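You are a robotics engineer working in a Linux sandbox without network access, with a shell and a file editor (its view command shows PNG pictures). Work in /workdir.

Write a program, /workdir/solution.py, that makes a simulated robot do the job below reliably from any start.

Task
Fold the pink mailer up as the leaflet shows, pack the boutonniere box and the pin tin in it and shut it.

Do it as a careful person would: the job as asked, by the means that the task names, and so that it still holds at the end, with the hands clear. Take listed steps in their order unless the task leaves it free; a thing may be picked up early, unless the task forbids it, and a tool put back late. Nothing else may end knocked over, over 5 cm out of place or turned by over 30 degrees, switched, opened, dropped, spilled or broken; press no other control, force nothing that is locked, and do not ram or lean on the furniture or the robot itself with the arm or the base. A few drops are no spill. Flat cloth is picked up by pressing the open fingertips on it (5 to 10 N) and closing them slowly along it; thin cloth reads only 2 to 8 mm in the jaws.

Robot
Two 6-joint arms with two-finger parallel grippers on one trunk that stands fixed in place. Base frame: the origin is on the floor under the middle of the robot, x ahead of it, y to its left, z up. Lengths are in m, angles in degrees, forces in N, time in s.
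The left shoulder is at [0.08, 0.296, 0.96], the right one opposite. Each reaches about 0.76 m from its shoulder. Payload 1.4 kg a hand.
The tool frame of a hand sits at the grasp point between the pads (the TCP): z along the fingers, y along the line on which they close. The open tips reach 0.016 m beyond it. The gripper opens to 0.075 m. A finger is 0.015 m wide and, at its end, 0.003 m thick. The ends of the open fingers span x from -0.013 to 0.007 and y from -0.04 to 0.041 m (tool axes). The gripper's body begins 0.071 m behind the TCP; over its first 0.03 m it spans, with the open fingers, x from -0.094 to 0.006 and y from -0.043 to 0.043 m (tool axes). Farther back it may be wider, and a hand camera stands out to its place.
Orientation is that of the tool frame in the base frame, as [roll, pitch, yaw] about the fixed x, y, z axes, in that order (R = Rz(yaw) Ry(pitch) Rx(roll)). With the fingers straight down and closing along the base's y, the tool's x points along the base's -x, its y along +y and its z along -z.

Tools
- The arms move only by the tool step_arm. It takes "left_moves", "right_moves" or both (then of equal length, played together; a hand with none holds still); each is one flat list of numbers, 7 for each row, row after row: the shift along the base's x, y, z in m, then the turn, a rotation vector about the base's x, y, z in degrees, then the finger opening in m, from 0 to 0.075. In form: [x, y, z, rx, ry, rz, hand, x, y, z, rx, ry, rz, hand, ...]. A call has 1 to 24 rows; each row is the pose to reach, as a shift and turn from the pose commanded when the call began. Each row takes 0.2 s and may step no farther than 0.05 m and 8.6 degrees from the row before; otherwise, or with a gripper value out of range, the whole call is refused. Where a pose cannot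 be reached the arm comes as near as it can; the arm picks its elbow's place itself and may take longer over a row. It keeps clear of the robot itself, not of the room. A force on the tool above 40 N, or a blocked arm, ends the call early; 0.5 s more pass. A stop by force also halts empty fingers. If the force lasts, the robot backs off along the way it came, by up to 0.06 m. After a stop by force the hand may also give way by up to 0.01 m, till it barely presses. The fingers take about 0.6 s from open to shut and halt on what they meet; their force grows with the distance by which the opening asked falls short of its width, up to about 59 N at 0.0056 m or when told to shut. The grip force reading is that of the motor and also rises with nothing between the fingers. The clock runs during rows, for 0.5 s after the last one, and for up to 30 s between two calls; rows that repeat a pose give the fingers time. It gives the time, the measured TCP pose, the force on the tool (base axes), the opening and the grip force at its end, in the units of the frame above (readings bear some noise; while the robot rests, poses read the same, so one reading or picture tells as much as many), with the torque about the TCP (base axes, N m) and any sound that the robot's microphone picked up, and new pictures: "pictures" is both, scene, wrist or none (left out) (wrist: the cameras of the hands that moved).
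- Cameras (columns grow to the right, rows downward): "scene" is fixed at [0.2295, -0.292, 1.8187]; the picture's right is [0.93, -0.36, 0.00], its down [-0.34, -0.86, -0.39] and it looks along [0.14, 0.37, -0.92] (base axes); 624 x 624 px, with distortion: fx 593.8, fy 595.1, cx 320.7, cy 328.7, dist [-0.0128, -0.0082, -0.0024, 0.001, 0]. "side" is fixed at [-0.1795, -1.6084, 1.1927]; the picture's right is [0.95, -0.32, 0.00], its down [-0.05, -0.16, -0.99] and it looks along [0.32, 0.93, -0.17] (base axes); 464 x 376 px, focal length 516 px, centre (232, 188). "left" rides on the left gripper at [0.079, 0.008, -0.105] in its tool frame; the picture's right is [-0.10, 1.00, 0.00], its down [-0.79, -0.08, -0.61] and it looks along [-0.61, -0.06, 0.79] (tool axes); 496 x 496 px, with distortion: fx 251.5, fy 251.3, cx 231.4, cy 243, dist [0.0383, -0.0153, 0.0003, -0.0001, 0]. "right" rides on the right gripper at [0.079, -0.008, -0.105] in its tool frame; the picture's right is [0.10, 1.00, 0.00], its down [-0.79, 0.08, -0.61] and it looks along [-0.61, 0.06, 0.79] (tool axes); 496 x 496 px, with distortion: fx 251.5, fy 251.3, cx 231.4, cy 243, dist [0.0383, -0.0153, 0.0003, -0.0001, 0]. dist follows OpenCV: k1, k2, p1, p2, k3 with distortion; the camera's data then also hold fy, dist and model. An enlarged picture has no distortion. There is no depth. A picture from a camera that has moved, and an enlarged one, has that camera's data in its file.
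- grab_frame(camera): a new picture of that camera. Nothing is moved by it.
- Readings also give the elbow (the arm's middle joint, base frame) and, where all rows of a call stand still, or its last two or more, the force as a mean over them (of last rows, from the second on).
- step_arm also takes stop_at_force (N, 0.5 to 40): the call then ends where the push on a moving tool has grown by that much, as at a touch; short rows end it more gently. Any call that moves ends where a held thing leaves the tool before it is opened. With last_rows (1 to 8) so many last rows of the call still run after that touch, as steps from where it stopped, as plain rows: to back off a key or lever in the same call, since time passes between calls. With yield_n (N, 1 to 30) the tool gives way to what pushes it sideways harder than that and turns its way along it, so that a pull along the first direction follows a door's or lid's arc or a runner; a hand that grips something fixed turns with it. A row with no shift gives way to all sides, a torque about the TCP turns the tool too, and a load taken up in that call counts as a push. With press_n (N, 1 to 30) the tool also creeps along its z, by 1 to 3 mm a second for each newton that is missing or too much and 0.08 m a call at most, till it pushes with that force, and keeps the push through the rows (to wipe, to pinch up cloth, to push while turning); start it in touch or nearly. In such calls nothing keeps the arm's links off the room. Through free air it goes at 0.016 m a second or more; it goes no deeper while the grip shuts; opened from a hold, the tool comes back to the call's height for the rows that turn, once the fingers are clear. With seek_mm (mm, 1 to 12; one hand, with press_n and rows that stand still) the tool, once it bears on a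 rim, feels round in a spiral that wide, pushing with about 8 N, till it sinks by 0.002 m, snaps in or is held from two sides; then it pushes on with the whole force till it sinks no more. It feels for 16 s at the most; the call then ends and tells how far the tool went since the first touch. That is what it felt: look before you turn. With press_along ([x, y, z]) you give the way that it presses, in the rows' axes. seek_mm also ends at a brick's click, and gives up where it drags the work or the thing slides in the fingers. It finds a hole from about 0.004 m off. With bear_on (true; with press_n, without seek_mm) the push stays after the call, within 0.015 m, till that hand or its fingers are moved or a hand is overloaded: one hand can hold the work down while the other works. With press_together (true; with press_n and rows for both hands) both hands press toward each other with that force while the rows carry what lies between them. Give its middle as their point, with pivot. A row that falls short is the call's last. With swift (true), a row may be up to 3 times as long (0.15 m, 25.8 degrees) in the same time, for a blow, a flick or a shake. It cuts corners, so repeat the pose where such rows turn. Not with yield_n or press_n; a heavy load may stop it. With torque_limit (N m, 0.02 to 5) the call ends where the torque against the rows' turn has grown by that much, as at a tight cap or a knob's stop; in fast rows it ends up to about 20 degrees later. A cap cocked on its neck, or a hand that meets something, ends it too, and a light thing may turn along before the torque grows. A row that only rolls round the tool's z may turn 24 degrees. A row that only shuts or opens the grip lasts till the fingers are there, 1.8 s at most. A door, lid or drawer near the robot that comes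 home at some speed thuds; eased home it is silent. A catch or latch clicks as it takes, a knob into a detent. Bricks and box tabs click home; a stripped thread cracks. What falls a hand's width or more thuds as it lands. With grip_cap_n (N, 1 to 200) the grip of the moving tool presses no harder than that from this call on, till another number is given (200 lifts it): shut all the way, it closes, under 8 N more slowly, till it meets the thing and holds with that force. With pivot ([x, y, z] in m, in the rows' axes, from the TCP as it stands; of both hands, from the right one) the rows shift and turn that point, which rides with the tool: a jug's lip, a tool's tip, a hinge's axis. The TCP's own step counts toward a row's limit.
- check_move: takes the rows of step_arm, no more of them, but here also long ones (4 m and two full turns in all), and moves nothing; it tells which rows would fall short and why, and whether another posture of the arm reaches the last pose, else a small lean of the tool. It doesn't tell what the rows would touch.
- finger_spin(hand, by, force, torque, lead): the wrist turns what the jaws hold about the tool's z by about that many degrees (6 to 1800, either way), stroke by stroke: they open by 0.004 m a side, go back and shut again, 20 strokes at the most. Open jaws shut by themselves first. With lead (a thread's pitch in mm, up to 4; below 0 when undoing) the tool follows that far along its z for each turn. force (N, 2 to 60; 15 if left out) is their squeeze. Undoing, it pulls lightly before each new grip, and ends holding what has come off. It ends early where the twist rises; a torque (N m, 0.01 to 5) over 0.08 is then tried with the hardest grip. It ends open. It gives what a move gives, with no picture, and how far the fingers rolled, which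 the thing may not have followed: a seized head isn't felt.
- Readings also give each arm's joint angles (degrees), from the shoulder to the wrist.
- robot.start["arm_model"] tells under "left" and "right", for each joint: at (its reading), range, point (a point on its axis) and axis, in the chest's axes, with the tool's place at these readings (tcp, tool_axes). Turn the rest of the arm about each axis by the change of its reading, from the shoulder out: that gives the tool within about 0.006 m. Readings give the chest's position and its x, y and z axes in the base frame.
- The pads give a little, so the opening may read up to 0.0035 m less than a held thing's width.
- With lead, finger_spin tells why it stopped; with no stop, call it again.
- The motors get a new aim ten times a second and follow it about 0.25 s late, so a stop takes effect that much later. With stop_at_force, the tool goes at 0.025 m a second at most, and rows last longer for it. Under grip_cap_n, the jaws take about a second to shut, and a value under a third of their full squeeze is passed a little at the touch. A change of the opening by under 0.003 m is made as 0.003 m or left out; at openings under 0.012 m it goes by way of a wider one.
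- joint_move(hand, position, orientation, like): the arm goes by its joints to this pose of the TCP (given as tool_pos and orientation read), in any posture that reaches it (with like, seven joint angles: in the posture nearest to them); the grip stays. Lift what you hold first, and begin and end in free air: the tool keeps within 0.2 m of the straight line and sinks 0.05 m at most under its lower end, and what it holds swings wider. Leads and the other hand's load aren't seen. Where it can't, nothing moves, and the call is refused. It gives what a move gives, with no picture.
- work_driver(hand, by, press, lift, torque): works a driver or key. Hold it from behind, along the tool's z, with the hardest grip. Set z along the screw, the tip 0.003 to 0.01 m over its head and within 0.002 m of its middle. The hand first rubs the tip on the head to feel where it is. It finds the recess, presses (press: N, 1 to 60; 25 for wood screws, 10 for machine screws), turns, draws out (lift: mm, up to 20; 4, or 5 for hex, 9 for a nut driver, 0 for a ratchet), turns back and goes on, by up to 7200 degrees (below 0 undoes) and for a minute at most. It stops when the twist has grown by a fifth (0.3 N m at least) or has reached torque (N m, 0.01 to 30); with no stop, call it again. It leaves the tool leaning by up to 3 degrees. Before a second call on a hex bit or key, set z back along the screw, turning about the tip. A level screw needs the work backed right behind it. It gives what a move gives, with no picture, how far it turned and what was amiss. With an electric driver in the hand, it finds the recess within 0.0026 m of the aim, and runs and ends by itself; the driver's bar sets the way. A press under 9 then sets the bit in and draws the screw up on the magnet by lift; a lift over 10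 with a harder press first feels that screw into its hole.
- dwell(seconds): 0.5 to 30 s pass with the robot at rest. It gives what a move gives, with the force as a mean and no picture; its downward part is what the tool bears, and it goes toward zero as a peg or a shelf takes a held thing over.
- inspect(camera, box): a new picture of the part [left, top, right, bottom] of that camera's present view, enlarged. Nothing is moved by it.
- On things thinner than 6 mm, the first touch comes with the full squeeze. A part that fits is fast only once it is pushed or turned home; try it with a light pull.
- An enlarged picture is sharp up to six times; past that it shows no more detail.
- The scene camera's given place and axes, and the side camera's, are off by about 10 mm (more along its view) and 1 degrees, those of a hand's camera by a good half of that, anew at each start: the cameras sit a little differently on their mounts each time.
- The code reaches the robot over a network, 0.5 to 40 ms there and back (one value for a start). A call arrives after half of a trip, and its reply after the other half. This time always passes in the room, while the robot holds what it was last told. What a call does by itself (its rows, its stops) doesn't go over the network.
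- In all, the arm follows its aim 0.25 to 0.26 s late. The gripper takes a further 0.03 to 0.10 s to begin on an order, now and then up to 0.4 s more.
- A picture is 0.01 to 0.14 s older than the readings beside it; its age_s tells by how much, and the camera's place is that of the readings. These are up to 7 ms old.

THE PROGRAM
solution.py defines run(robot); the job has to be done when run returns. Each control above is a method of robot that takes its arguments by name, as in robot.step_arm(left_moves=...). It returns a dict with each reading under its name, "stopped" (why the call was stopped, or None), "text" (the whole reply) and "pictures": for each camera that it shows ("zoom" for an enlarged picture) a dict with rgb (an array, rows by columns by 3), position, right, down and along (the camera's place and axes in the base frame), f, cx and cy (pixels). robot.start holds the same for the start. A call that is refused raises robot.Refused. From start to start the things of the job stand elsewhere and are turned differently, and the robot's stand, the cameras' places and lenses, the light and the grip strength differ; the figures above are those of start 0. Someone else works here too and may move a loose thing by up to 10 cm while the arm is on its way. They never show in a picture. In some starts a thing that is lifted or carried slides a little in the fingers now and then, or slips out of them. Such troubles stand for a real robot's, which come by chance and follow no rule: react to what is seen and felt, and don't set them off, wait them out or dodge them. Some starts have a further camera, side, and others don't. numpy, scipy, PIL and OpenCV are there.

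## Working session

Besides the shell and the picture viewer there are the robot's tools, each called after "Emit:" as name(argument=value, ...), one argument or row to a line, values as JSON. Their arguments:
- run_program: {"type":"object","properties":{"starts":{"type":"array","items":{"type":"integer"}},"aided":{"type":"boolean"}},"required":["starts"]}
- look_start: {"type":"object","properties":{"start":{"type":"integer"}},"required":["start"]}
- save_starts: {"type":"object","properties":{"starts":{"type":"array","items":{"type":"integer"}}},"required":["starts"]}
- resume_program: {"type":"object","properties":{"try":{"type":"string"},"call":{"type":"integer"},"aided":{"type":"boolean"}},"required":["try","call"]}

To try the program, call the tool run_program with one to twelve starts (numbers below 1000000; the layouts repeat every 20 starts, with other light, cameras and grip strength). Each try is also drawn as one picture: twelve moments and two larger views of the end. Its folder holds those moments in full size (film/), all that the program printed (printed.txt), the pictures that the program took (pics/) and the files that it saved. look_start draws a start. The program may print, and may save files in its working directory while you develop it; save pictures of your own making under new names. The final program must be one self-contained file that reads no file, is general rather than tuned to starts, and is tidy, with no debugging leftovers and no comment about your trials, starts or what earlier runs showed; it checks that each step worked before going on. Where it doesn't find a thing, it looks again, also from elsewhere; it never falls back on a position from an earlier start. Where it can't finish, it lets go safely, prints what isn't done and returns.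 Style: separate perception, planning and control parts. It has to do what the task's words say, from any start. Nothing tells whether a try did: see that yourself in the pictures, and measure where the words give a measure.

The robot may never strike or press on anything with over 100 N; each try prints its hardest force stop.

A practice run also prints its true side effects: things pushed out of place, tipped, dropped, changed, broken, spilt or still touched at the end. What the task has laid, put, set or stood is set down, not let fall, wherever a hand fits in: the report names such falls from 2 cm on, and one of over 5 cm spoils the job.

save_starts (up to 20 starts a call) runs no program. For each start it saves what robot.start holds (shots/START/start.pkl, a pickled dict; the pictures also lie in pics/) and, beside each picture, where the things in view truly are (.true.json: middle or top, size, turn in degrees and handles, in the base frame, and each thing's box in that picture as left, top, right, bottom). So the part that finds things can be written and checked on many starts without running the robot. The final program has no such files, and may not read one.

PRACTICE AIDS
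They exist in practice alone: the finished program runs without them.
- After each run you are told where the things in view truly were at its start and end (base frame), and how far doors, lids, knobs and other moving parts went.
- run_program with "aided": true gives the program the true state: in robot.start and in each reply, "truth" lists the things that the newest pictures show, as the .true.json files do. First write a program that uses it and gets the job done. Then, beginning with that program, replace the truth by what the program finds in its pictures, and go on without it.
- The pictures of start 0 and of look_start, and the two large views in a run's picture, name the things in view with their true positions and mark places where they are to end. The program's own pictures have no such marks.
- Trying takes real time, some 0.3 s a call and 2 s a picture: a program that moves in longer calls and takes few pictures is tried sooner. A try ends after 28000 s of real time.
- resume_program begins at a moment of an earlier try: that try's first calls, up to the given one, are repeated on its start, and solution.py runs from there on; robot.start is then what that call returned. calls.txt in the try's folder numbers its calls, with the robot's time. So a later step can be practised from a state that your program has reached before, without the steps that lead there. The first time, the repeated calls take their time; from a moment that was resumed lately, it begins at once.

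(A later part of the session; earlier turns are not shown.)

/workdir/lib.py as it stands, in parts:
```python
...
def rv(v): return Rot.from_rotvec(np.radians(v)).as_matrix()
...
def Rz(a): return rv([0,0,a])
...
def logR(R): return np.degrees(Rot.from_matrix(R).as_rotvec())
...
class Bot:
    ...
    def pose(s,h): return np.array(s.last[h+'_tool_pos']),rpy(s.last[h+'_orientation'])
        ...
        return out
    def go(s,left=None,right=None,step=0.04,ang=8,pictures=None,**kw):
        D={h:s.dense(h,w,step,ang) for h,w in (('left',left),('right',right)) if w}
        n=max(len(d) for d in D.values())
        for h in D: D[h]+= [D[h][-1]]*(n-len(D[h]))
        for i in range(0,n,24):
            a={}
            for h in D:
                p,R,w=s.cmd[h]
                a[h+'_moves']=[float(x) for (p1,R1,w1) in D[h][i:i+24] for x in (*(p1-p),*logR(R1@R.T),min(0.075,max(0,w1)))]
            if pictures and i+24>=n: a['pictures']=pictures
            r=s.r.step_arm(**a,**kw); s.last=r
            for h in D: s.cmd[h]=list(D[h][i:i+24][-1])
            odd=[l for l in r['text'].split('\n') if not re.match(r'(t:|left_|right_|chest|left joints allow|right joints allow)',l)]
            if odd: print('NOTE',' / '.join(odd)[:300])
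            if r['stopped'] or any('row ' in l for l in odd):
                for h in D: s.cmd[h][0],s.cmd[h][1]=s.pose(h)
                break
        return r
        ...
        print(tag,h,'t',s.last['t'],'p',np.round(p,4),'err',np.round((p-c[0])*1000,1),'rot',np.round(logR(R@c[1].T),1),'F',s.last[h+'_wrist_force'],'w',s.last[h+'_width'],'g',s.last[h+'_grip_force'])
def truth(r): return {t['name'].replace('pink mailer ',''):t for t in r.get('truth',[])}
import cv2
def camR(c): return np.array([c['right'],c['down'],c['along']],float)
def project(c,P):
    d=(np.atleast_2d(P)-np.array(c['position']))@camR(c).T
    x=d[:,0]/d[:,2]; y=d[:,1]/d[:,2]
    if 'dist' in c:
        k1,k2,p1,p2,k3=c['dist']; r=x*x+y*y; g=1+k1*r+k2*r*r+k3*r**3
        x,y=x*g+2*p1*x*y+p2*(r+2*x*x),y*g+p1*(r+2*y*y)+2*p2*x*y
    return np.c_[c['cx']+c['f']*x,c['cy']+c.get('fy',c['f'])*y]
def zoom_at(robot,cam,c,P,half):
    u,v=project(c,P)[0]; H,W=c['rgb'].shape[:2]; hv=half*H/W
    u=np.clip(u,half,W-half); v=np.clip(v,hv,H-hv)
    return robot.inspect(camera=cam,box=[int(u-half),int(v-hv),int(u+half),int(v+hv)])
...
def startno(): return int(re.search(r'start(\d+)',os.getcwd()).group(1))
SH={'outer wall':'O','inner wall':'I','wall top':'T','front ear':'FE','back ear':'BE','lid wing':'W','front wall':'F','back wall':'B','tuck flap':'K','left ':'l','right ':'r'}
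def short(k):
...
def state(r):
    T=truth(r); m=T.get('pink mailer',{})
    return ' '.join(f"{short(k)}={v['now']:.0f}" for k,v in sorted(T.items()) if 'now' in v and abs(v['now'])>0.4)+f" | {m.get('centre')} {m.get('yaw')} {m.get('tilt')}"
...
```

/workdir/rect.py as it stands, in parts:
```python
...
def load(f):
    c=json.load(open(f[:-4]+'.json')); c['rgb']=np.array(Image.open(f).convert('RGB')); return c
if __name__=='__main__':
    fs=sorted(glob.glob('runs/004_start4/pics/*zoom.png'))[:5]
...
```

```bash
cd /workdir; cat > vis0.py <<'EOF'
from lib import *
from scipy.ndimage import map_coordinates, gaussian_filter
HALF=[(290,0),(290,52.4),(287.3,62.4),(280,69.7),(270,72.4),(231.8,72.4),(231.8,77.3),(224.5,77.3),(204.5,132.8),(170.5,132.8),(146.5,115.8),(136.7,105.3),(129.6,94.7),(125.8,84.3),(124.5,77.3),(121.9,77.3),(121.9,85),(119.2,85),(117.3,112),(103,137),(63.3,137),(59.2,133),(59.2,88),(57.7,94),(57.7,153.3),(53.6,153.3),(53.6,160.3),(50.6,222.2),(40.7,222.2),(39,225),(21,225),(19.3,222.2),(0,222.2)]
front=[(-x,y) for x,y in HALF[::-1][1:16]]+[(-121,85),(-121,11),(-115.5,9.5),(-111.5,5.5),(-110,0)]
H=HALF+front
OUT=np.array(H+[(x,-y) for x,y in H[::-1][1:-1]])
SLOTS=[np.array([(18,79.2),(41.5,79.2),(41.5,84),(18,84)])*[a,b] for a in (1,-1) for b in (1,-1)]
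def samples(step=4):
    P=[];N=[];ID=[]
    for k,poly in enumerate([OUT]+SLOTS):
        area=np.sum(poly[:,0]*np.roll(poly[:,1],-1)-poly[:,1]*np.roll(poly[:,0],-1))
        for i,(a,b) in enumerate(zip(poly,np.roll(poly,-1,0))):
            L=np.linalg.norm(b-a)
            if L<8: continue
            n=np.array([b[1]-a[1],a[0]-b[0]])/L*np.sign(area)*(1 if k==0 else -1)
            for t in np.arange(2.5,L-2,step):
                p=a+(b-a)*t/L
                if k==0 and 56<abs(p[0])<61 and 85<abs(p[1])<139: continue
                P.append([*p,3]);N.append([*n,0]);ID.append(k*100+i)
    return np.array(P)/1000,np.array(N),np.array(ID)
SP,SN,SID=samples()
def pinkness(rgb):
    f=rgb.astype(np.float32); s=f.sum(-1)+30
    return np.minimum((f[...,0]-f[...,1])/s*1.0-0.035,(f[...,2]-f[...,1])/s+0.035)
def moved(c,x):
    d=dict(c); R=camR(c)@rv(np.degrees(x[3:])).T
    d['position']=np.array(c['position'])+x[:3]; d['right'],d['down'],d['along']=R; return d
def fitflat(c,c0,RM,ranges=(30,20,12,6,4,3,3),dbg=None):
    f=c['rgb'].astype(np.float32); G=gaussian_filter(f,(0.7,0.7,0))
    P=c0+SP@RM.T; N=SN@RM.T; x=np.zeros(6); Hh,Ww=f.shape[:2]
    pk=np.clip(gaussian_filter(pinkness(G),0.7)/0.03,-1,1)
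    lum=G.sum(-1)/3
    for rg in ranges:
        cc=moved(c,x); dep=(P-cc['position'])@cc['along']; d=(P-cc['position'])/np.maximum(dep,1e-3)[:,None]
        uv=project(cc,P); T=np.c_[-N[:,1],N[:,0],0*N[:,0]]
        t=project(cc,P+T*1e-3)-uv; n=np.c_[t[:,1],-t[:,0]]; n/=np.linalg.norm(n,axis=1)[:,None]+1e-9
        n*=np.sign(((project(cc,P+N*1e-3)-uv)*n).sum(1))[:,None]
        ok=(dep>0.03)&(np.linalg.norm(d,axis=1)<1.75)&(uv>4).all(1)&(uv[:,0]<Ww-5)&(uv[:,1]<Hh-5)
        s=np.arange(-rg-4,rg+4.1,0.5); S=uv[ok,None]+n[ok,None]*s[None,:,None]
        get=lambda I: map_coordinates(I,[S[...,1],S[...,0]],order=1,mode='nearest')
        pr=get(pk); L=get(lum); B=get(G[...,2])
        if rg>6: sc=(pr[:,:-16]+pr[:,4:-12]-pr[:,12:-4]-pr[:,16:])/4+0.2*(B[:,6:-10]-B[:,10:-6])/40
        else: sc=(B[:,7:-9]-B[:,9:-7])/(B[:,2:-14]+10)*3*(pr[:,2:-14]>0.3)
        ss=s[8:-8]; i=np.argmax(sc*(1-0.3*(ss/rg)**2),1); k=np.arange(len(i)); i1=np.clip(i,1,len(ss)-2)
        a,b_,cc_=sc[k,i1-1],sc[k,i1],sc[k,i1+1]; off=ss[i1]+0.5*np.clip((a-cc_)/(2*(a-2*b_+cc_)-1e-9),-1,1)
        good=(sc[k,i]>0.35)&(i==i1)
        if rg>6: good&=L[k,np.minimum(i+8+14,len(s)-1)]>0.45*L[k,i+2]
        tgt=(uv[ok]+n[ok]*off[:,None])[good]; nn=n[ok][good]; PP=P[ok][good]
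        for it in range(4):
            fun=lambda x:((project(moved(c,x),PP)-tgt)*nn).sum(1)
            r=fun(x); Jm=np.array([(fun(x+np.eye(6)[j]*1e-5)-r)/1e-5 for j in range(6)]).T
            sig=max(0.4,rg/5/(1+it)); w=1/(1+(r/sig)**2)/sig**2; pri=np.diag(1/np.array([.01]*3+[.05]*3)**2)
            A=Jm.T@(Jm*w[:,None])/8+pri; x=x-np.linalg.solve(A,Jm.T@(w*r)/8+pri@x)
    r=fun(x); inl=np.abs(r)<1
    if dbg is not None:
        im=cv2.resize(c['rgb'],None,fx=2,fy=2,interpolation=cv2.INTER_CUBIC)
        for p in project(moved(c,x),P[ok]): cv2.circle(im,(int(p[0]*2+1),int(p[1]*2+1)),1,(0,0,255),-1)
        for p in tgt[inl]: cv2.circle(im,(int(p[0]*2+1),int(p[1]*2+1)),1,(0,255,0),-1)
        dbg.append(im)
    return moved(c,x),int(inl.sum()),int(good.sum()),r[inl].std(),np.linalg.inv(A),(SID[ok][good][inl],r[inl]*dep[ok][good][inl]/c['f']*1000)
def exactM(start_no):
    import glob,json
    T={}
    for f in glob.glob(f'shots/{start_no%20}/pics/*.true.json'):
        for t in json.load(open(f))['things']: T[t['name'].replace('pink mailer ','')]=t
    G={'pink mailer':(0,0),'back wall':(89.2,0),'front wall':(-88.7,0),'lid':(176.8,0)}
    for n,s in (('left ',1),('right ',-1)):
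        for k,v in {'back ear':(87.7,110),'front ear':(-87.7,110),'inner wall':(0,192),'outer wall':(0,121),'wall top':(0,156.9),'lid wing':(176.5,101)}.items(): G[n+k]=(v[0],v[1]*s)
    A=np.array([G[k] for k in T if k in G])/1000; B=np.array([T[k]['centre'][:2] for k in T if k in G])
    a=A-A.mean(0); b=B-B.mean(0); th=np.arctan2((a[:,0]*b[:,1]-a[:,1]*b[:,0]).sum(),(a*b).sum()); R=Rz(np.degrees(th))
    return np.r_[B.mean(0)-R[:2,:2]@A.mean(0),0.73],R
if __name__=='__main__':
    import sys
    from PIL import Image
    for sn in (3,14):
        st,out=pickle.load(open(f'runs/011_start{sn}/cal.pkl','rb')); c0,RM=exactM(sn); dbg=[]; res=[]; RES={}
        for h,r in out:
            c=r['pictures'][h]; c2,n,m,sd,C,(ids,rr)=fitflat(c,c0,RM,dbg=dbg)
            res.append((h,{k:v for k,v in r.items() if k!='pictures'},{k:v for k,v in c.items() if k!='rgb'},{k:v for k,v in c2.items() if k!='rgb'},n,m,C))
            for i,x in zip(ids,rr): RES.setdefault(i,[]).append(x)
        print([f'{x[4]}/{x[5]}' for x in res])
        pickle.dump(res,open(f'fit{sn}.pkl','wb'))
        print({int(k):round(float(np.median(v)),2) for k,v in sorted(RES.items()) if abs(np.median(v))>0.25 and len(v)>20})
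        Image.fromarray(np.vstack([np.hstack(dbg[0:40:20]),np.hstack(dbg[10:50:30])])).resize((1400,1400)).save('v/a.png')
EOF
time python3 vis0.py
```

```text
['118/119', '174/180', '166/172', '128/141', '134/142', '157/167', '178/188', '221/224', '108/117', '105/113', '154/158', '158/164', '166/176', '131/134', '131/136', '145/153', '158/166', '174/180', '134/137', '137/142', '120/132', '169/170', '106/112', '66/67', '63/63', '148/153', '145/146', '66/67', '130/131', '195/202', '123/123', '126/127', '149/150', '128/133', '150/153', '120/121', '118/118', '113/116', '188/192', '178/188', '182/190', '186/193', '112/119', '61/65', '117/118', '114/117', '112/114', '132/139', '110/114', '119/127', '102/105', '101/102', '144/149', '145/153']
{2: 0.29, 11: -0.43, 12: -0.52, 91: -0.67, 92: -0.46}
['134/139', '115/118', '91/94', '123/128', '121/125', '214/220', '175/180', '192/193', '84/86', '81/82', '114/118', '47/63', '138/140', '150/154', '154/157', '156/156', '192/196', '153/153', '122/124', '118/122', '160/164', '120/122', '114/119', '171/171', '169/171', '163/171', '92/99', '136/142', '133/137', '141/143', '152/160', '152/160', '145/148', '192/203', '226/235', '128/138', '149/160', '129/129', '135/143', '116/126', '182/194', '170/179', '186/187', '164/170', '172/175', '214/216', '207/209', '182/191', '140/156', '233/238', '179/185', '167/172', '133/138', '158/160']
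{11: -0.43, 12: -0.49, 69: -0.34, 74: -0.36, 91: -0.34, 92: -0.26, 101: 0.41, 302: -0.26}
real	0m8.620s
user	0m8.422s
sys	0m0.396s
```

View /workdir/v/a.png

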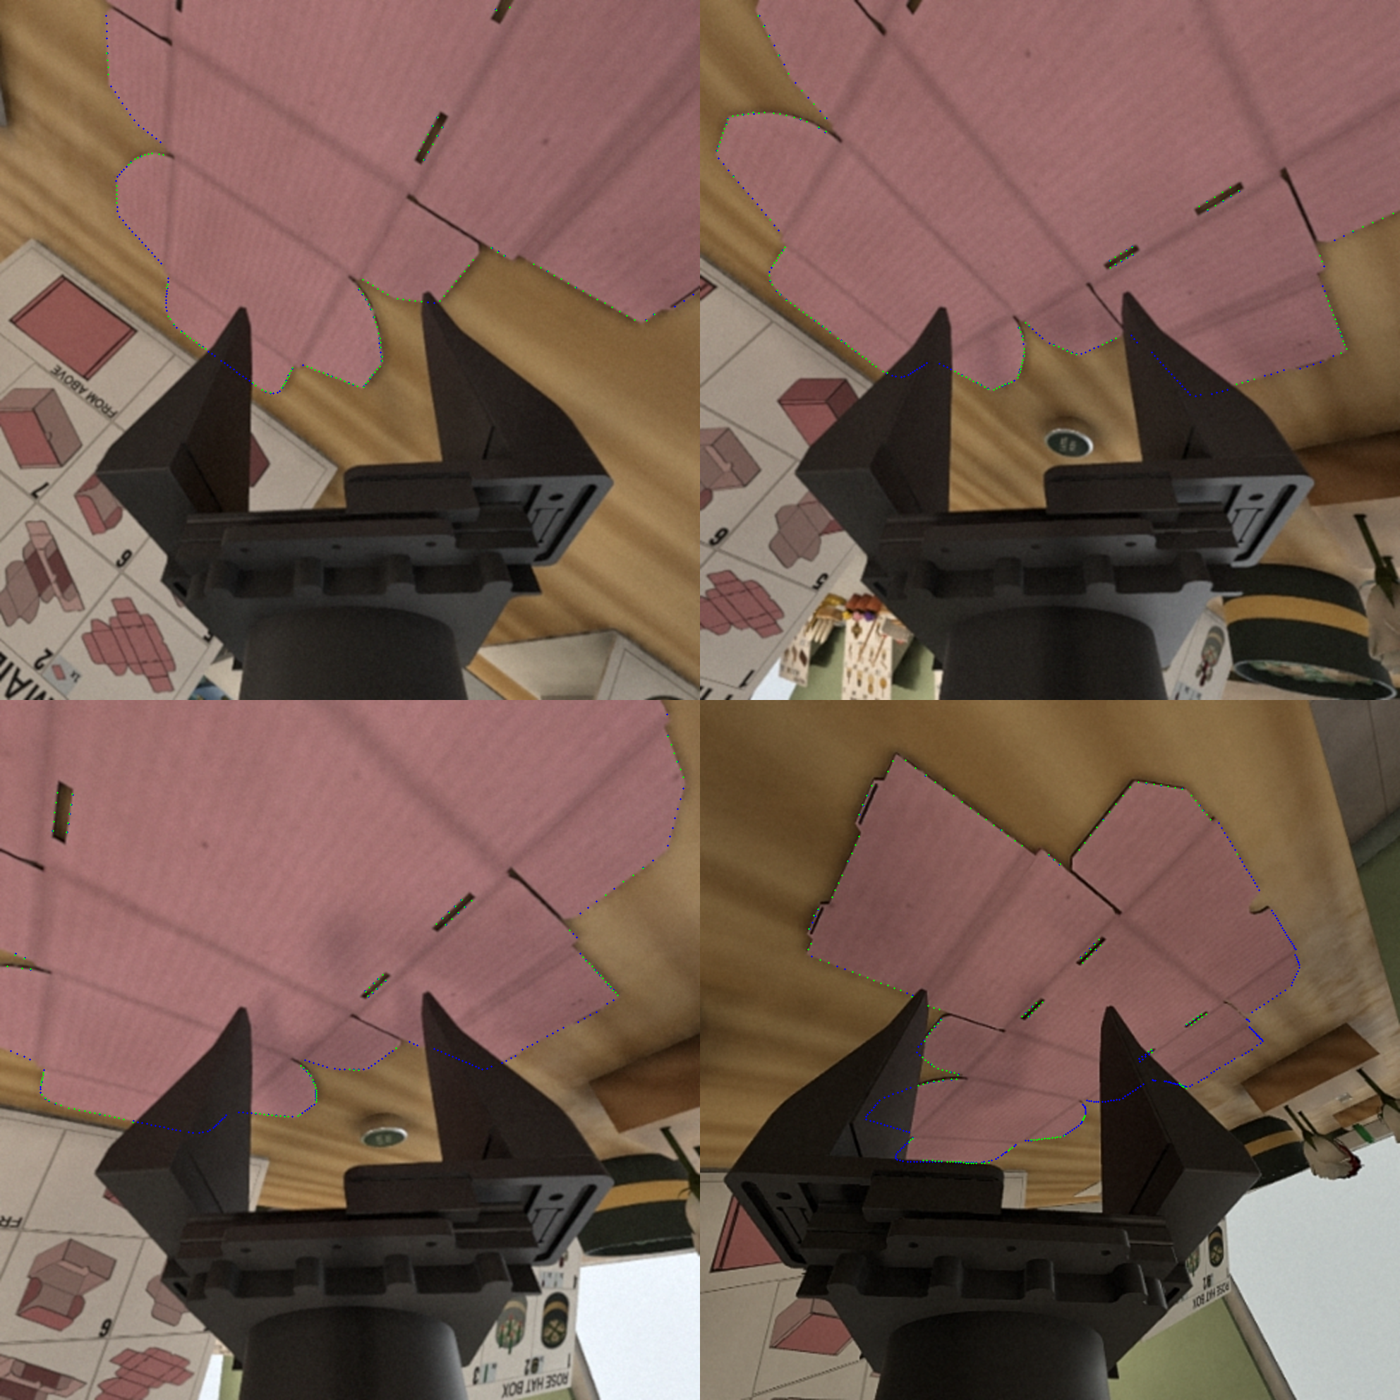

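```bash
cd /workdir; cat > calfit.py <<'EOF'
from vis0 import *
from scipy.optimize import least_squares
for sn in (3,14):
    res=pickle.load(open(f'fit{sn}.pkl','rb')); st=pickle.load(open(f'shots/{sn}/start.pkl','rb'))
    for h in ('left','right'):
        K=Kin(st,h); D=[x for x in res if x[0]==h]
        E=[];Js=[];Ms=[];Ws=[];Q=[];G=[];fkerr=[];TIP=[]
        for _,r,c,c2,n,m,C in D:
            q=np.array(r[h+'_joint angles'])[J]; p,R,Ps,As,_=K.fk(q,True); pc=np.array(c['position'])
            fkerr.append(np.linalg.norm(p-r[h+'_tool_pos']))
            e=np.r_[c2['position']-pc,np.radians(logR(camR(c2).T@camR(c)))]; E.append(e)
            Js.append(np.vstack([np.cross(As,pc-Ps).T,As.T])); M=np.zeros((6,6)); M[:3,:3]=R; M[3:,3:]=R; Ms.append(M)
            Ws.append(np.linalg.cholesky(np.linalg.inv(C+np.diag([3e-4]*3+[1e-3]*3)**2)).T); Q.append(q)
            com=[(Ps[1]+Ps[2])/2,(Ps[2]+Ps[3])/2,(Ps[3]+Ps[4])/2,Ps[5],p+R@[-0.04,0,-0.1]]; ms=[1.2,1.0,0.4,0.4,0.6]
            G.append([sum(ms[k]*np.cross(com[k]-Ps[j],[0,0,-9.8])@As[j] for k in range(max(j-1,0),5)) for j in range(6)])
            tip=p+R@[0,0,0.016]-pc; S=np.array([[0,tip[2],-tip[1]],[-tip[2],0,tip[0]],[tip[1],-tip[0],0]]); TIP.append(np.hstack([np.eye(3),S]))
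        E,Js,Ms,Ws,Q,G,TIP=map(np.array,(E,Js,Ms,Ws,Q,G,TIP))
        dQ=np.vstack([np.zeros(6),np.diff(Q,axis=0)])
        for name in ('mount','off','off+grav','off+grav+sign','+dir','+gain'):
            A=[Ms]
            if name!='mount': A.append(Js)
            if name not in('mount','off'): A.append(Js*G[:,None,:]*0.3)
            if name in('off+grav+sign','+dir','+gain'): A.append(Js*np.tanh(G/0.05)[:,None,:])
            if name in('+dir','+gain'): A.append(Js*np.sign(dQ)[:,None,:])
            if name in('+gain',): A.append(Js*np.radians(Q-Q.mean(0))[:,None,:])
            A=np.concatenate(A,2); n=A.shape[2]; sg=np.r_[[.005]*3,[.01]*3,[0.03]*(n-6)]
            x=np.linalg.lstsq(np.vstack([(Ws@A).reshape(-1,n),np.diag(1/sg)]),np.r_[(Ws@E[...,None]).ravel(),np.zeros(n)],rcond=None)[0]
            rr=E-A@x; t=(TIP@rr[...,None])[...,0]
            print(sn,h,name,'tip rms',np.round(t.std(0)*1000,1),'rot',np.round(np.degrees(rr[:,3:].std(0)),2), np.round(np.r_[x[:3]*1000,np.degrees(x[3:])],1) if name in('+gain',) else '')
        print('fk err',np.max(fkerr))
EOF
python3 calfit.py
```

```text
3 left mount tip rms [3.8 2.3 2. ] rot [0.5  0.71 0.26] 
3 left off tip rms [1.9 1.6 1.4] rot [0.26 0.27 0.25] 
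3 left off+grav tip rms [1.5 1.2 1.3] rot [0.26 0.26 0.25] 
3 left off+grav+sign tip rms [1.4 1.2 1.3] rot [0.27 0.23 0.24] 
3 left +dir tip rms [1.3 1.  1.3] rot [0.24 0.23 0.19] 
3 left +gain tip rms [1.3 0.9 1.3] rot [0.24 0.2  0.22] [-2.3  3.7  1.5 -0.2  0.1 -0.2 -0.1  1.1 -0.8  1.5  0.8 -0.6  0.  -0.4  0.1  4.1 -1.7  0.   0.   1.1 -0.8  0.2  0.4  0.  -0.1 -0.   0.  -0.  -0.1 -0.2 -0.5
  0.5 -0.1  0.6  1.3  0. ]
fk err 0.000924872254287116
3 right mount tip rms [1.5 1.2 1.1] rot [0.25 0.22 0.2 ] 
3 right off tip rms [0.9 1.1 0.7] rot [0.19 0.19 0.21] 
3 right off+grav tip rms [0.7 0.9 0.6] rot [0.15 0.18 0.2 ] 
3 right off+grav+sign tip rms [0.8 0.9 0.6] rot [0.16 0.17 0.2 ] 
3 right +dir tip rms [0.8 0.8 0.6] rot [0.16 0.16 0.16] 
3 right +gain tip rms [0.7 0.8 0.6] rot [0.16 0.14 0.15] [ 1.6  2.9 -5.3 -0.3  0.1  0.1 -0.3  0.   0.2 -0.8  0.1  1.6  0.  -0.1  0.2  1.6  0.3  0.  -0.   0.   0.2  0.1  0.2 -0.3 -0.  -0.  -0.  -0.  -0.1 -0.1 -0.2
  0.3 -0.4 -0.2  0.3 -0.1]
fk err 0.0007809310232866247
14 left mount tip rms [1.  1.  2.1] rot [0.73 0.67 0.42] 
14 left off tip rms [1.2 1.2 0.9] rot [0.3  0.21 0.22] 
14 left off+grav tip rms [1.1 1.1 0.7] rot [0.27 0.22 0.21] 
14 left off+grav+sign tip rms [1.  1.2 0.7] rot [0.28 0.21 0.2 ] 
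14 left +dir tip rms [1.1 1.2 0.7] rot [0.28 0.22 0.15] 
14 left +gain tip rms [1.  1.1 0.7] rot [0.27 0.21 0.16] [ 5.3 -0.1 -7.1  0.5 -0.7  0.2  0.9 -0.4  0.8 -1.8  1.8 -2.7  0.  -0.1 -0.1  2.4 -0.8  0.  -0.  -0.4  0.8  0.1  0.2  0.5 -0.1  0.   0.  -0.  -0.1 -0.1  0.5
  0.5 -0.2  0.3  0.2  0. ]
fk err 0.0008681401737329748
14 right mount tip rms [6.5 2.2 2.8] rot [1.07 0.84 0.66] 
14 right off tip rms [1.5 1.6 2.3] rot [0.33 0.27 0.16] 
14 right off+grav tip rms [1.6 1.5 2.2] rot [0.32 0.29 0.16] 
14 right off+grav+sign tip rms [1.5 1.4 2.2] rot [0.31 0.28 0.15] 
14 right +dir tip rms [1.4 1.4 2.1] rot [0.31 0.27 0.14] 
14 right +gain tip rms [1.4 1.3 2. ] rot [0.31 0.29 0.13] [ 0.7  4.6 -8.2 -0.2  0.2  0.1 -1.3  3.4 -0.4  2.4 -0.8  2.8 -0.  -1.7  0.   2.7  3.1  0.  -0.   3.4 -0.4 -0.4 -0.2  0.8 -0.   0.1 -0.  -0.1 -0.1 -0.1 -0.2
  1.8 -0.   0.2 -0.2  0.1]
fk err 0.0008363103144824073
```

```bash
cd /workdir; cat > tips.py <<'EOF'
from vis0 import *
def find_tip(rgb,uv,r=22):
    g=gaussian_filter(rgb.astype(np.float32).sum(-1),0.6); u,v=np.round(uv).astype(int)
    S=4; patch=cv2.resize(g[v-r:v+2*r,u-r:u+r],None,fx=S,fy=S,interpolation=cv2.INTER_CUBIC)
    lo=np.percentile(patch[-S*10:],15); hi=np.median(patch[:S*r])
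    if hi<1.5*lo: return None
    lab=cv2.connectedComponents((patch<(lo+hi)/2).astype(np.uint8))[1]
    k=np.bincount(lab[-1][lab[-1]>0]).argmax(); ys,xs=np.nonzero(lab==k); top=ys<ys.min()+2*S
    if ys.min()==0: return None
    return np.array([u-r+(xs[top].mean()+0.5)/S-0.5,v-r+ys.min()/S-0.5])
def ray(c,uv):
    K=np.array([[c['f'],0,c['cx']],[0,c.get('fy',c['f']),c['cy']],[0,0,1.]])
    xy=cv2.undistortPoints(np.array(uv,float).reshape(-1,1,2),K,np.array(c.get('dist',[0]*5),float)).reshape(-1,2)
    d=np.c_[xy,np.ones(len(xy))]@camR(c); return d/np.linalg.norm(d,axis=1)[:,None]
def tip_offset(c,p,R,w,T0=(0.006,0.0012,0.016)):
    T=np.array([[T0[0],s*(w/2+T0[1]),T0[2]] for s in (-1,1)]); P=p+T@R.T
    uv=[find_tip(c['rgb'],x) for x in project(c,P)]
    if any(x is None for x in uv): return None
    d=ray(c,uv); A=[np.eye(3)-np.outer(x,x) for x in d]
    t=np.linalg.lstsq(np.vstack(A),np.concatenate([a@(x-c['position']) for a,x in zip(A,P)]),rcond=None)[0]
    return R.T@t
if __name__=='__main__':
    O=[]
    for sn in range(20):
        st=pickle.load(open(f'shots/{sn}/start.pkl','rb'))
        for h in ('left','right'):
            t=tip_offset(st['pictures'][h],np.array(st[h+'_tool_pos']),rpy(st[h+'_orientation']),st[h+'_width'])
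            if t is not None: O.append(t*1000)
    O=np.array(O); print(len(O),np.median(O,0),O.mean(0),O.std(0))
    for sn in (3,14):
        st,out=pickle.load(open(f'runs/011_start{sn}/cal.pkl','rb'))
        for h in ('left','right'):
            O=[tip_offset(r['pictures'][h],np.array(r[h+'_tool_pos']),rpy(r[h+'_orientation']),r[h+'_width']) for hh,r in out if hh==h]
            O=np.array([o for o in O if o is not None])*1000; print(sn,h,len(O),np.median(O,0).round(2),O.std(0).round(2))
EOF
python3 tips.py
```

```text
34 [ 0.31523687  1.14415186 -0.14965375] [0.76190471 0.66676019 0.04749138] [5.28520424 3.73026395 5.47152838]
3 left 27 [-2.51  4.21  4.75] [2.54 1.42 2.72]
3 right 27 [ 0.52  3.03 -2.76] [2.75 1.81 5.67]
14 left 27 [ 2.41 -2.36 -8.25] [0.87 0.54 1.49]
14 right 26 [ 1.2   4.83 -6.59] [1.54 0.8  2.34]
```

```bash
cd /workdir; cat > t.py <<'EOF'
from tips import *
from PIL import Image
st,out=pickle.load(open(f'runs/011_start3/cal.pkl','rb'))
ims=[]
for hh,r in out[27:43]:
    c=r['pictures'][hh]; p=np.array(r[hh+'_tool_pos']); R=rpy(r[hh+'_orientation']); w=r[hh+'_width']
    T=np.array([[0.006,s*(w/2+0.0012),0.016] for s in (-1,1)]); uv=project(c,p+T@R.T)
    t=[find_tip(c['rgb'],x) for x in uv]; print(w,np.round(t,1).ravel())
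    ims.append(np.hstack([cv2.resize(c['rgb'][195:235,x:x+24],None,fx=5,fy=5,interpolation=cv2.INTER_NEAREST) for x in (150,285)]))
Image.fromarray(np.vstack([np.hstack(ims[:4]),np.hstack(ims[4:8])])).save('v/a.png')
EOF
python3 t.py
```

```text
0.075 [156.8 207.2 293.6 219.8]
0.075 [156.9 207.8 293.7 219.5]
0.075 [181.2 194.8 293.6 219.5]
0.075 [156.9 207.5 293.6 219.5]
0.075 [156.9 207.5 293.7 219.8]
0.075 [156.8 207.8 293.5 219.5]
0.075 [156.9 207.5 293.7 219.5]
0.075 [156.7 207.8 293.5 219.8]
0.075 [157.  206.8 293.5 219.5]
0.075 [156.8 207.5 293.6 219.8]
0.075 [156.9 207.5 293.6 219.5]
0.075 [156.9 207.8 293.4 219.8]
0.075 [156.9 207.8 293.5 219.8]
0.075 [156.9 207.5 293.7 219.5]
0.075 [156.9 207.5 293.6 219.8]
0.075 [157.  207.5 293.7 219.8]
```

View /workdir/v/a.png

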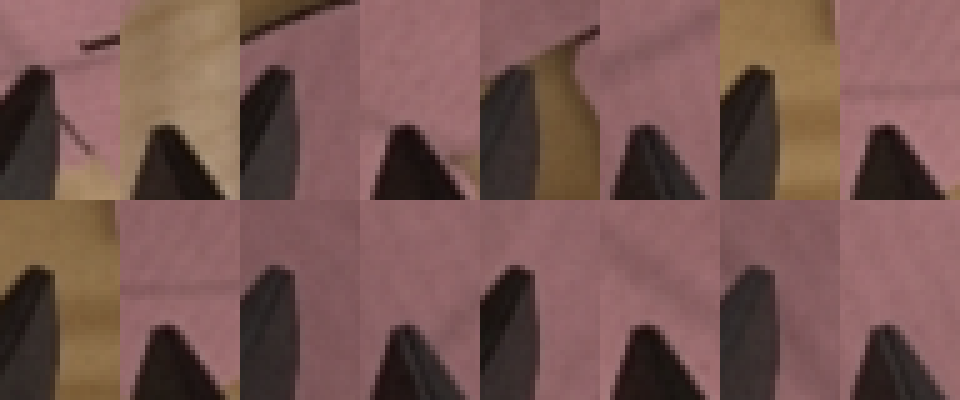

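```bash
cd /workdir; cat > calfit2.py <<'EOF'
from vis0 import *
def skew(t): return np.array([[0,-t[2],t[1]],[t[2],0,-t[0]],[-t[1],t[0],0]])
for sn in (3,14):
    res=pickle.load(open(f'fit{sn}.pkl','rb')); st=pickle.load(open(f'shots/{sn}/start.pkl','rb'))
    for h in ('left','right'):
        K=Kin(st,h); D=[x for x in res if x[0]==h]
        E=[];Js=[];Ms=[];Ws=[];Q=[];G=[];TIP=[];Ls=[];SD=[]
        for _,r,c,c2,n,m,C in D:
            q=np.array(r[h+'_joint angles'])[J]; p,R,Ps,As,Ts=K.fk(q,True); pc=np.array(c['position'])
            e=np.r_[c2['position']-pc,np.radians(logR(camR(c2).T@camR(c)))]; E.append(e)
            Js.append(np.vstack([np.cross(As,pc-Ps).T,As.T])); M=np.zeros((6,6)); M[:3,:3]=R; M[3:,3:]=R; Ms.append(M)
            Ws.append(np.linalg.cholesky(np.linalg.inv(C+np.diag([3e-4]*3+[1e-3]*3)**2)).T); Q.append(q)
            com=[(Ps[1]+Ps[2])/2,(Ps[2]+Ps[3])/2,(Ps[3]+Ps[4])/2,Ps[5],p+R@[-0.04,0,-0.1]]; ms=[1.2,1.0,0.4,0.4,0.6]
            G.append([sum(ms[k]*np.cross(com[k]-Ps[j],[0,0,-9.8])@As[j] for k in range(max(j-1,0),5)) for j in range(6)])
            TIP.append(np.hstack([np.eye(3),-skew(p+R@[0,0,0.016]-pc)])); SD.append(np.sqrt(np.diag(TIP[-1]@C@TIP[-1].T)))
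            B=np.eye(6); B[:3,3:]=-skew(pc-Ps[0]); L=[B*([.1]*3+[.3]*3)]
            for j in (1,2,3): L.append(np.r_[(Ps[j+1]-Ps[j])/np.linalg.norm(Ps[j+1]-Ps[j]),0,0,0][:,None]*0.1)
            Ls.append(np.hstack(L))
        E,Js,Ms,Ws,Q,G,TIP,Ls,SD=map(np.array,(E,Js,Ms,Ws,Q,G,TIP,Ls,SD))
        base=[Ms,Js,Js*G[:,None,:]*0.3]
        for name,A in (('base',base),('links',base+[Ls]),('sin',base+[Js*np.sin(np.radians(Q))[:,None]*.3,Js*np.cos(np.radians(Q))[:,None]*.3,Js*np.sin(np.radians(2*Q))[:,None]*.2,Js*np.cos(np.radians(2*Q))[:,None]*.2])):
            A=np.concatenate(A,2); n=A.shape[2]; sg=np.r_[[.005]*3,[.01]*3,[0.03]*(n-6)]
            x=np.linalg.lstsq(np.vstack([(Ws@A).reshape(-1,n),np.diag(1/sg)]),np.r_[(Ws@E[...,None]).ravel(),np.zeros(n)],rcond=None)[0]
            rr=E-A@x; t=(TIP@rr[...,None])[...,0]*1000
            print(sn,h,name,'tip rms',np.round(t.std(0),1),'med abs',np.median(np.abs(t),0).round(1),'max',np.abs(t).max(0).round(1))
        rep=[i for i in range(1,len(Q)) if np.abs(Q[i]-Q[i-1]).max()<2]
        print(' repeats',np.abs(np.array([t[i]-t[i-1] for i in rep])).mean(0).round(1),' fit sd',np.median(SD*1000,0).round(2),(SD*1000).max(0).round(1))
EOF
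python3 calfit2.py
```

```text
3 left base tip rms [1.5 1.2 1.3] med abs [0.7 1.  0.8] max [3.9 2.5 5. ]
3 left links tip rms [1.3 0.9 1.1] med abs [0.7 0.6 0.6] max [3.4 2.9 3.8]
3 left sin tip rms [1.2 0.9 0.8] med abs [0.7 0.7 0.5] max [2.8 2.  2. ]
 repeats [0.5 0.6 0.6]  fit sd [0.31 0.32 0.29] [0.5 0.7 0.4]
3 right base tip rms [0.7 0.9 0.6] med abs [0.5 0.6 0.3] max [1.9 2.  1.5]
3 right links tip rms [0.5 0.8 0.5] med abs [0.5 0.7 0.3] max [1.  1.6 1.6]
3 right sin tip rms [0.7 0.8 0.6] med abs [0.4 0.5 0.3] max [1.4 1.8 1.4]
 repeats [0.7 0.6 0.7]  fit sd [0.43 0.39 0.36] [1.3 0.9 2. ]
14 left base tip rms [1.1 1.1 0.7] med abs [0.5 1.  0.6] max [3.6 3.  1.4]
14 left links tip rms [0.9 1.  0.5] med abs [0.3 0.9 0.3] max [4.4 1.6 1.4]
14 left sin tip rms [1.  1.1 0.7] med abs [0.5 0.8 0.7] max [3.2 3.1 1.3]
 repeats [0.3 0.6 0.6]  fit sd [0.41 0.36 0.34] [4.3 1.4 1.7]
14 right base tip rms [1.6 1.5 2.2] med abs [1.1 1.5 1.2] max [4.7 2.8 8.6]
14 right links tip rms [1.4 0.8 1.9] med abs [0.8 0.5 0.6] max [4.7 1.8 7.3]
14 right sin tip rms [1.4 1.3 2. ] med abs [0.8 1.1 0.9] max [4.6 2.3 8.3]
 repeats [1.5 1.5 2.2]  fit sd [0.33 0.33 0.37] [0.6 0.6 0.8]
```

```bash
cd /workdir
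cat > exp.py <<'EOF'
from vis0 import *
from tips import tip_offset
def skew(t): return np.array([[0,-t[2],t[1]],[t[2],0,-t[0]],[-t[1],t[0],0]])
def feats(K,q,pc=None):
    p,R,Ps,As,Ts=K.fk(q,True); pc=p if pc is None else pc
    Js=np.vstack([np.cross(As,pc-Ps).T,As.T])
    com=[(Ps[1]+Ps[2])/2,(Ps[2]+Ps[3])/2,(Ps[3]+Ps[4])/2,Ps[5],p+R@[-0.04,0,-0.1]]; ms=[1.2,1.0,0.4,0.4,0.6]
    G=np.array([sum(ms[k]*np.cross(com[k]-Ps[j],[0,0,-9.8])@As[j] for k in range(max(j-1,0),5)) for j in range(6)])
    M=np.zeros((6,6)); M[:3,:3]=R; M[3:,3:]=R
    B=np.eye(6); B[:3,3:]=-skew(pc-Ps[0])
    return np.hstack([M,Js,Js*G*0.3,B*([.1]*3+[.3]*3)])
def makecal(sn):
    res=pickle.load(open(f'fit{sn}.pkl','rb')); st,out=pickle.load(open(f'runs/011_start{sn}/cal.pkl','rb')); cal={}
    for h in ('left','right'):
        K=Kin(st,h); A=[];b=[]
        for hh,r,c,c2,n,m,C in res:
            if hh!=h: continue
            q=np.array(r[h+'_joint angles'])[J]; pc=np.array(c['position']); e=np.r_[c2['position']-pc,np.radians(logR(camR(c2).T@camR(c)))]
            W=np.linalg.cholesky(np.linalg.inv(C+np.diag([1e-3]*3+[3e-3]*3)**2)).T; A.append(W@feats(K,q,pc)); b.append(W@e)
        A=np.array(A);b=np.array(b); w=np.ones(len(A)); sg=np.r_[[.005]*3,[.01]*3,[0.03]*18]
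        for it in range(4):
            x=np.linalg.lstsq(np.vstack([(A*w[:,None,None]).reshape(-1,24),np.diag(1/sg)]),np.r_[(b*w[:,None]).ravel(),np.zeros(24)],rcond=None)[0]
            w=1/np.sqrt(1+((b-A@x)**2).sum(1)/6)
        O=[tip_offset(r['pictures'][h],np.array(r[h+'_tool_pos']),rpy(r[h+'_orientation']),r[h+'_width']) for hh,r in out if hh==h]
        cal[h]=(x,np.median([o for o in O if o is not None],0))
    pickle.dump(cal,open(f'cal{sn}.pkl','wb'))
class X(Bot):
    """true-frame control in mailer coordinates (mm), tip = fingertip centre"""
    def __init__(s,robot):
        super().__init__(robot); sn=startno(); s.st0=pickle.load(open(f'/workdir/shots/{sn}/start.pkl','rb'))
        s.cal=pickle.load(open(f'/workdir/cal{sn}.pkl','rb')); s.K={h:Kin(s.st0,h) for h in s.cal}
        cwd=os.getcwd(); os.chdir('/workdir'); s.c,s.RM=exactM(sn); os.chdir(cwd); s.c0,s.RM0=s.c.copy(),s.RM.copy(); s.T0=truth({'truth':__import__('json').load(open(f'/workdir/shots/{sn}/pics/000_scene.true.json'))['things']})['pink mailer']
        s.T={}; s.track()
    def track(s):
        m=truth(s.last).get('pink mailer')
        if m: s.c=s.c0+np.r_[np.array(m['centre'][:2])-s.T0['centre'][:2],0]; s.RM=Rz(m['yaw']-s.T0['yaw'])@s.RM0
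    def W(s,x,y,z): return s.c+s.RM@np.array([x,y,z])/1000
    def true(s,h,p,R,q):
        x,t=s.cal[h]; m=np.array([0.079,0.008 if h=='left' else -0.008,-0.105]); pc=p+R@m
        e=feats(s.K[h],q,pc)@x; R2=rv(np.degrees(e[3:]))@R
        return pc+e[:3]-R2@(m+t),R2
    def q(s,h): return np.array(s.last[h+'_joint angles'])[J]
    def P(s,h,tip,RR,w,f=0):
        """f=-1/+1: the pad of the finger on that side of tool y; 0: centre"""
        R=s.RM@RR; p=s.W(*tip)-R@[0,f*w/2,0.016]; pc,Rc=p,R; q=s.q(h)
        for it in range(3):
            q,e=s.K[h].ik(pc,Rc,q); pt,Rt=s.true(h,pc,Rc,q); pc=pc+p-pt; Rc=R@Rt.T@Rc
        if e>2e-3: print('IK',h,np.round(tip),round(e,3),q.round())
        return (pc,Rc,w)
    def tip(s,h,f=0):
        p,R=s.true(h,*s.pose(h),s.q(h)); return s.RM.T@(p+R@[0,f*s.last[h+'_width']/2,0.016]-s.c)*1000
    def F(s,h): return s.RM.T@np.array(s.last[h+'_wrist_force'])
    def st(s,tag,h=None,f=0):
        print(tag,*([s.tip(h,f).round(1),s.F(h).round()] if h else []),state(s.last).split('|')[0])
    def side(s,m,half): return zoom_at(s.r,'side',s.st0['pictures']['side'],s.W(*m),half)
    def scene(s,m,half):
        r=zoom_at(s.r,'scene',s.st0['pictures']['scene'],s.W(*m),half)
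        return r
if __name__=='__main__':
    makecal(3); makecal(14)
EOF
python3 exp.py; cat > solution.py <<'EOF'
import sys,os; sys.path.insert(0,'/workdir')
from exp import *
def run(robot):
    b=X(robot); L,R='left','right'
    RL=Rx(-15)@DOWN
    b.go(left=[b.P(L,(0,135,80),RL,0),b.P(L,(0,135,15),RL,0)]); b.go(left=[b.P(L,(0,135,-8),RL,0)],step=0.004); b.st('hold',L)
    RR=Ry(-8)@Rz(90)@DOWN; w=0.06; Y=-40
    print((RR@[0,1,0]).round(2),(RR@[0,0,1]).round(2))
    T=lambda x,z,w=w: b.P(R,(x,Y,z),RR,w,1)
    b.go(right=[T(-126,100),T(-126,10)],pictures='wrist')
    b.go(right=[T(-126,-2)],step=0.003); b.st('touch',R,1)
    b.go(right=[T(-112,-2)],step=0.003); b.st('push',R,1)
    b.go(right=[T(-112,1)],step=0.001); b.st('push',R,1)
    arc=lambda A,r: [T(-56.4-r*np.cos(np.radians(a)),1+r*np.sin(np.radians(a))) for a in A]
    b.go(right=arc([3,6,10,15,20,25,30],56),step=0.004); b.st(30,R,1)
    b.go(right=arc([35,40,45,50],56),step=0.004); b.st(50,R,1)
    b.side((-80,0,30),70)
    for a in (60,90,110,130,150,165):
        r=45; b.go(right=[T(-56.4-r*np.cos(np.radians(k)),1+r*np.sin(np.radians(k))+(4 if k>120 else 0),0.075) for k in range(50,a+1,10)]+[(None,None,None)],step=0.01); b.st(a,R,1)
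        b.go(right=[T(-56.4-r*np.cos(np.radians(k)),1+r*np.sin(np.radians(k)),0.075) for k in range(a,49,-10)]+[T(-125,30,0.075)],step=0.01); b.st('back')
    b.last=robot.dwell(seconds=20); b.st('dwell')
    b.side((-80,0,30),70)
EOF
```

```text
(no output)
```

Emit:
run_program(
  starts=[14],
  aided=true,
)

```text
start 14: the program ran to its end; ended at 50 s after 23 calls; force stops 0; side effects: mailer left side is still touched; picture: runs/012_start14/film.png
truly, at the start (base frame, m): pink mailer middle [0.443, 0.188, 0.731], turned -91.0 degrees; boutonniere box middle [0.59, -0.098, 0.742], turned 175.0 degrees; pink mailer inside top [0.447, 0.188, 0.733], turned -91.0 degrees; pin tin middle [0.621, 0.407, 0.739], turned -133.0 degrees; pink mailer left front ear middle [0.357, 0.299, 0.731], turned to -0.0 degrees (shut 90.0, open 0.0); pink mailer front wall middle [0.355, 0.189, 0.731], turned to 0.0 degrees (shut 90.0, open 0.0); short cream rose middle [0.346, 0.533, 0.808], turned -90.0 degrees; pink mailer left outer wall middle [0.444, 0.309, 0.731], turned to -0.0 degrees (shut 90.0, open 0.0); pink mailer left wall top middle [0.445, 0.345, 0.731], turned to 0.0 degrees (shut 90.0, open 0.0); pink mailer left inner wall middle [0.445, 0.38, 0.731], turned to 0.0 degrees (shut 90.0, open 0.0); short cream rose middle [0.436, 0.533, 0.808], turned -90.0 degrees; pink mailer right front ear middle [0.355, 0.079, 0.731], turned to -0.0 degrees (shut 90.0, open 0.0); pink mailer left back ear middle [0.532, 0.297, 0.731], turned to 0.0 degrees (shut 90.0, open 0.0); short red rose middle [0.346, 0.609, 0.808], turned -90.0 degrees; pink mailer back wall middle [0.532, 0.187, 0.731], turned to -0.0 degrees (shut 90.0, open 0.0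); rose rack middle [0.39, 0.572, 0.755], turned -90.0 degrees
truly, at the end (base frame, m): pink mailer middle [0.443, 0.188, 0.731], turned -90.0 degrees; boutonniere box middle [0.59, -0.098, 0.742], turned 175.0 degrees; pink mailer inside top [0.447, 0.188, 0.733], turned -90.0 degrees; pin tin middle [0.621, 0.407, 0.739], turned -133.0 degrees; pink mailer left outer wall middle [0.444, 0.309, 0.731], turned to -0.1 degrees (shut 90.0, open 0.0); pink mailer left wall top middle [0.445, 0.345, 0.731], turned to 0.6 degrees (shut 90.0, open 0.0); pink mailer left inner wall middle [0.445, 0.38, 0.732], turned to -0.0 degrees (shut 90.0, open 0.0); pink mailer right front ear middle [0.355, 0.079, 0.732], turned to -0.0 degrees (shut 90.0, open 0.0); pink mailer left back ear middle [0.532, 0.297, 0.731], turned to 0.0 degrees (shut 90.0, open 0.0); pink mailer left front ear middle [0.356, 0.299, 0.731], turned to 0.0 degrees (shut 90.0, open 0.0); pink mailer front wall middle [0.355, 0.189, 0.732], turned to 0.0 degrees (shut 90.0, open 0.0); pink mailer right outer wall middle [0.442, 0.067, 0.731], turned to -0.0 degrees (shut 90.0, open 0.0); pink mailer right wall top middle [0.442, 0.031, 0.731], turned to 0.0 degrees (shut 90.0, open 0.0); pink mailer right inner wall middle [0.442, -0.004, 0.731], turned to 0.0 degrees (shut 90.0, open 0.0); pink mailer back wall middle [0.532, 0.187, 0.731], turned to 0.0 degrees (shut 90.0, open 0.0); pink mailer left lid wing middle [0.621, 0.287, 0.731], turned to 0.0 degrees (shut 90.0, open 0.0)
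truly, parts that move: pink mailer left front ear turns from 90 (shut) to 0 (open) degrees: -0 at the start, -0 to -0 on the way, 0 at the end; pink mailer front wall turns from 90 (shut) to 0 (open) degrees: 0 at the start, 0 to 0 on the way, 0 at the end; pink mailer left outer wall turns from 90 (shut) to 0 (open) degrees: -0 at the start, -0.1 to -0 on the way, -0.1 at the end; pink mailer left wall top turns from 90 (shut) to 0 (open) degrees: 0 at the start, 0 to 0.6 on the way, 0.6 at the end; pink mailer left inner wall turns from 90 (shut) to 0 (open) degrees: 0 at the start, 0 to 0 on the way, -0 at the end; pink mailer right front ear turns from 90 (shut) to 0 (open) degrees: -0 at the start, -0 to -0 on the way, -0 at the end; pink mailer left back ear turns from 90 (shut) to 0 (open) degrees: 0 at the start, 0 to 0 on the way, 0 at the end; pink mailer back wall turns from 90 (shut) to 0 (open) degrees: -0 at the start, -0 to -0 on the way, 0 at the end
78.  22.  73.  98. -37.]
IK right [-64. -40.  45.] 0.057 [ 58.  78.  22.  73.  98. -36.]
IK right [-72. -40.  43.] 0.053 [ 58.  78.  22.  73.  98. -36.]
IK right [-79. -40.  40.] 0.049 [ 59.  78.  22.  72.  98. -35.]
IK right [-85. -40.  35.] 0.046 [ 59.  79.  22.  72.  98. -34.]
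IK right [-125  -40   30] 0.027 [ 63.  79.  22.  72.  98. -31.]
NOTE right hand out of reach, approached as far as the arm can: row 1 (row 1: the arm can't take that pose from this posture; short by 0.006 m and 0.0 degrees)
back lT=1 
IK right [-85. -40.  35.] 0.046 [ 59.  79.  22.  72.  98. -34.]
IK right [-79. -40.  40.] 0.049 [ 59.  78.  22.  72.  98. -35.]
IK right [-72. -40.  43.] 0.053 [ 58.  78.  22.  73.  98. -36.]
IK right [-64. -40.  45.] 0.057 [ 58.  78.  22.  73.  98. -36.]
IK right [-56. -40.  46.] 0.061 [ 57.  78.  22.  73.  98. -37.]
IK right [-49. -40.  45.] 0.065 [ 57.  78.  22.  72.  98. -37.]
IK right [-41. -40.  43.] 0.069 [ 56.  78.  22.  72.  98. -38.]
IK right [-34. -40.  40.] 0.072 [ 55.  78.  22.  71.  98. -39.]
IK right [-27. -40.  39.] 0.075 [ 55.  79.  22.  71.  98. -39.]
IK right [-22. -40.  34.] 0.078 [ 55.  79.  22.  71.  98. -39.]
IK right [-17. -40.  27.] 0.08 [ 54.  80.  22.  70.  98. -40.]
IK right [-14. -40.  20.] 0.081 [ 54.  80.  22.  69.  98. -40.]
NOTE right hand out of reach, approached as far as the arm can: row 1 (row 1: the arm can't take that pose from this posture; short by 0.008 m and 0.0 degrees)
165 [-124.8  -70.4   46.7] [0. 0. 0.] lT=1 
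IK right [-13. -40.  13.] 0.081 [ 54.  81.  22.  68.  98. -40.]
IK right [-16. -40.  20.] 0.08 [ 54.  80.  22.  69.  98. -40.]
IK right [-20. -40.  27.] 0.078 [ 54.  80.  22.  70.  98. -40.]
IK right [-25. -40.  33.] 0.076 [ 55.  79.  22.  71.  98. -39.]
IK right [-31. -40.  38.] 0.074 [ 55.  79.  22.  71.  98. -39.]
IK right [-37. -40.  42.] 0.07 [ 56.  78.  22.  72.  98. -38.]
IK right [-45. -40.  44.] 0.067 [ 56.  78.  22.  72.  98. -38.]
IK right [-52. -40.  46.] 0.063 [ 57.  78.  22.  72.  98. -37.]
IK right [-60. -40.  46.] 0.059 [ 57.  78.  22.  73.  98. -36.]
IK right [-68. -40.  44.] 0.055 [ 58.  78.  22.  73.  98. -36.]
IK right [-75. -40.  42.] 0.051 [ 59.  78.  22.  72.  98. -35.]
IK right [-82. -40.  38.] 0.047 [ 59.  78.  22.  72.  98. -35.]
IK right [-125  -40   30] 0.027 [ 63.  79.  22.  72.  98. -31.]
NOTE right hand out of reach, approached as far as the arm can: row 1 (row 1: the arm can't take that pose from this posture; short by 0.008 m and 0.0 degrees)
back lT=1 
dwell lT=1
```

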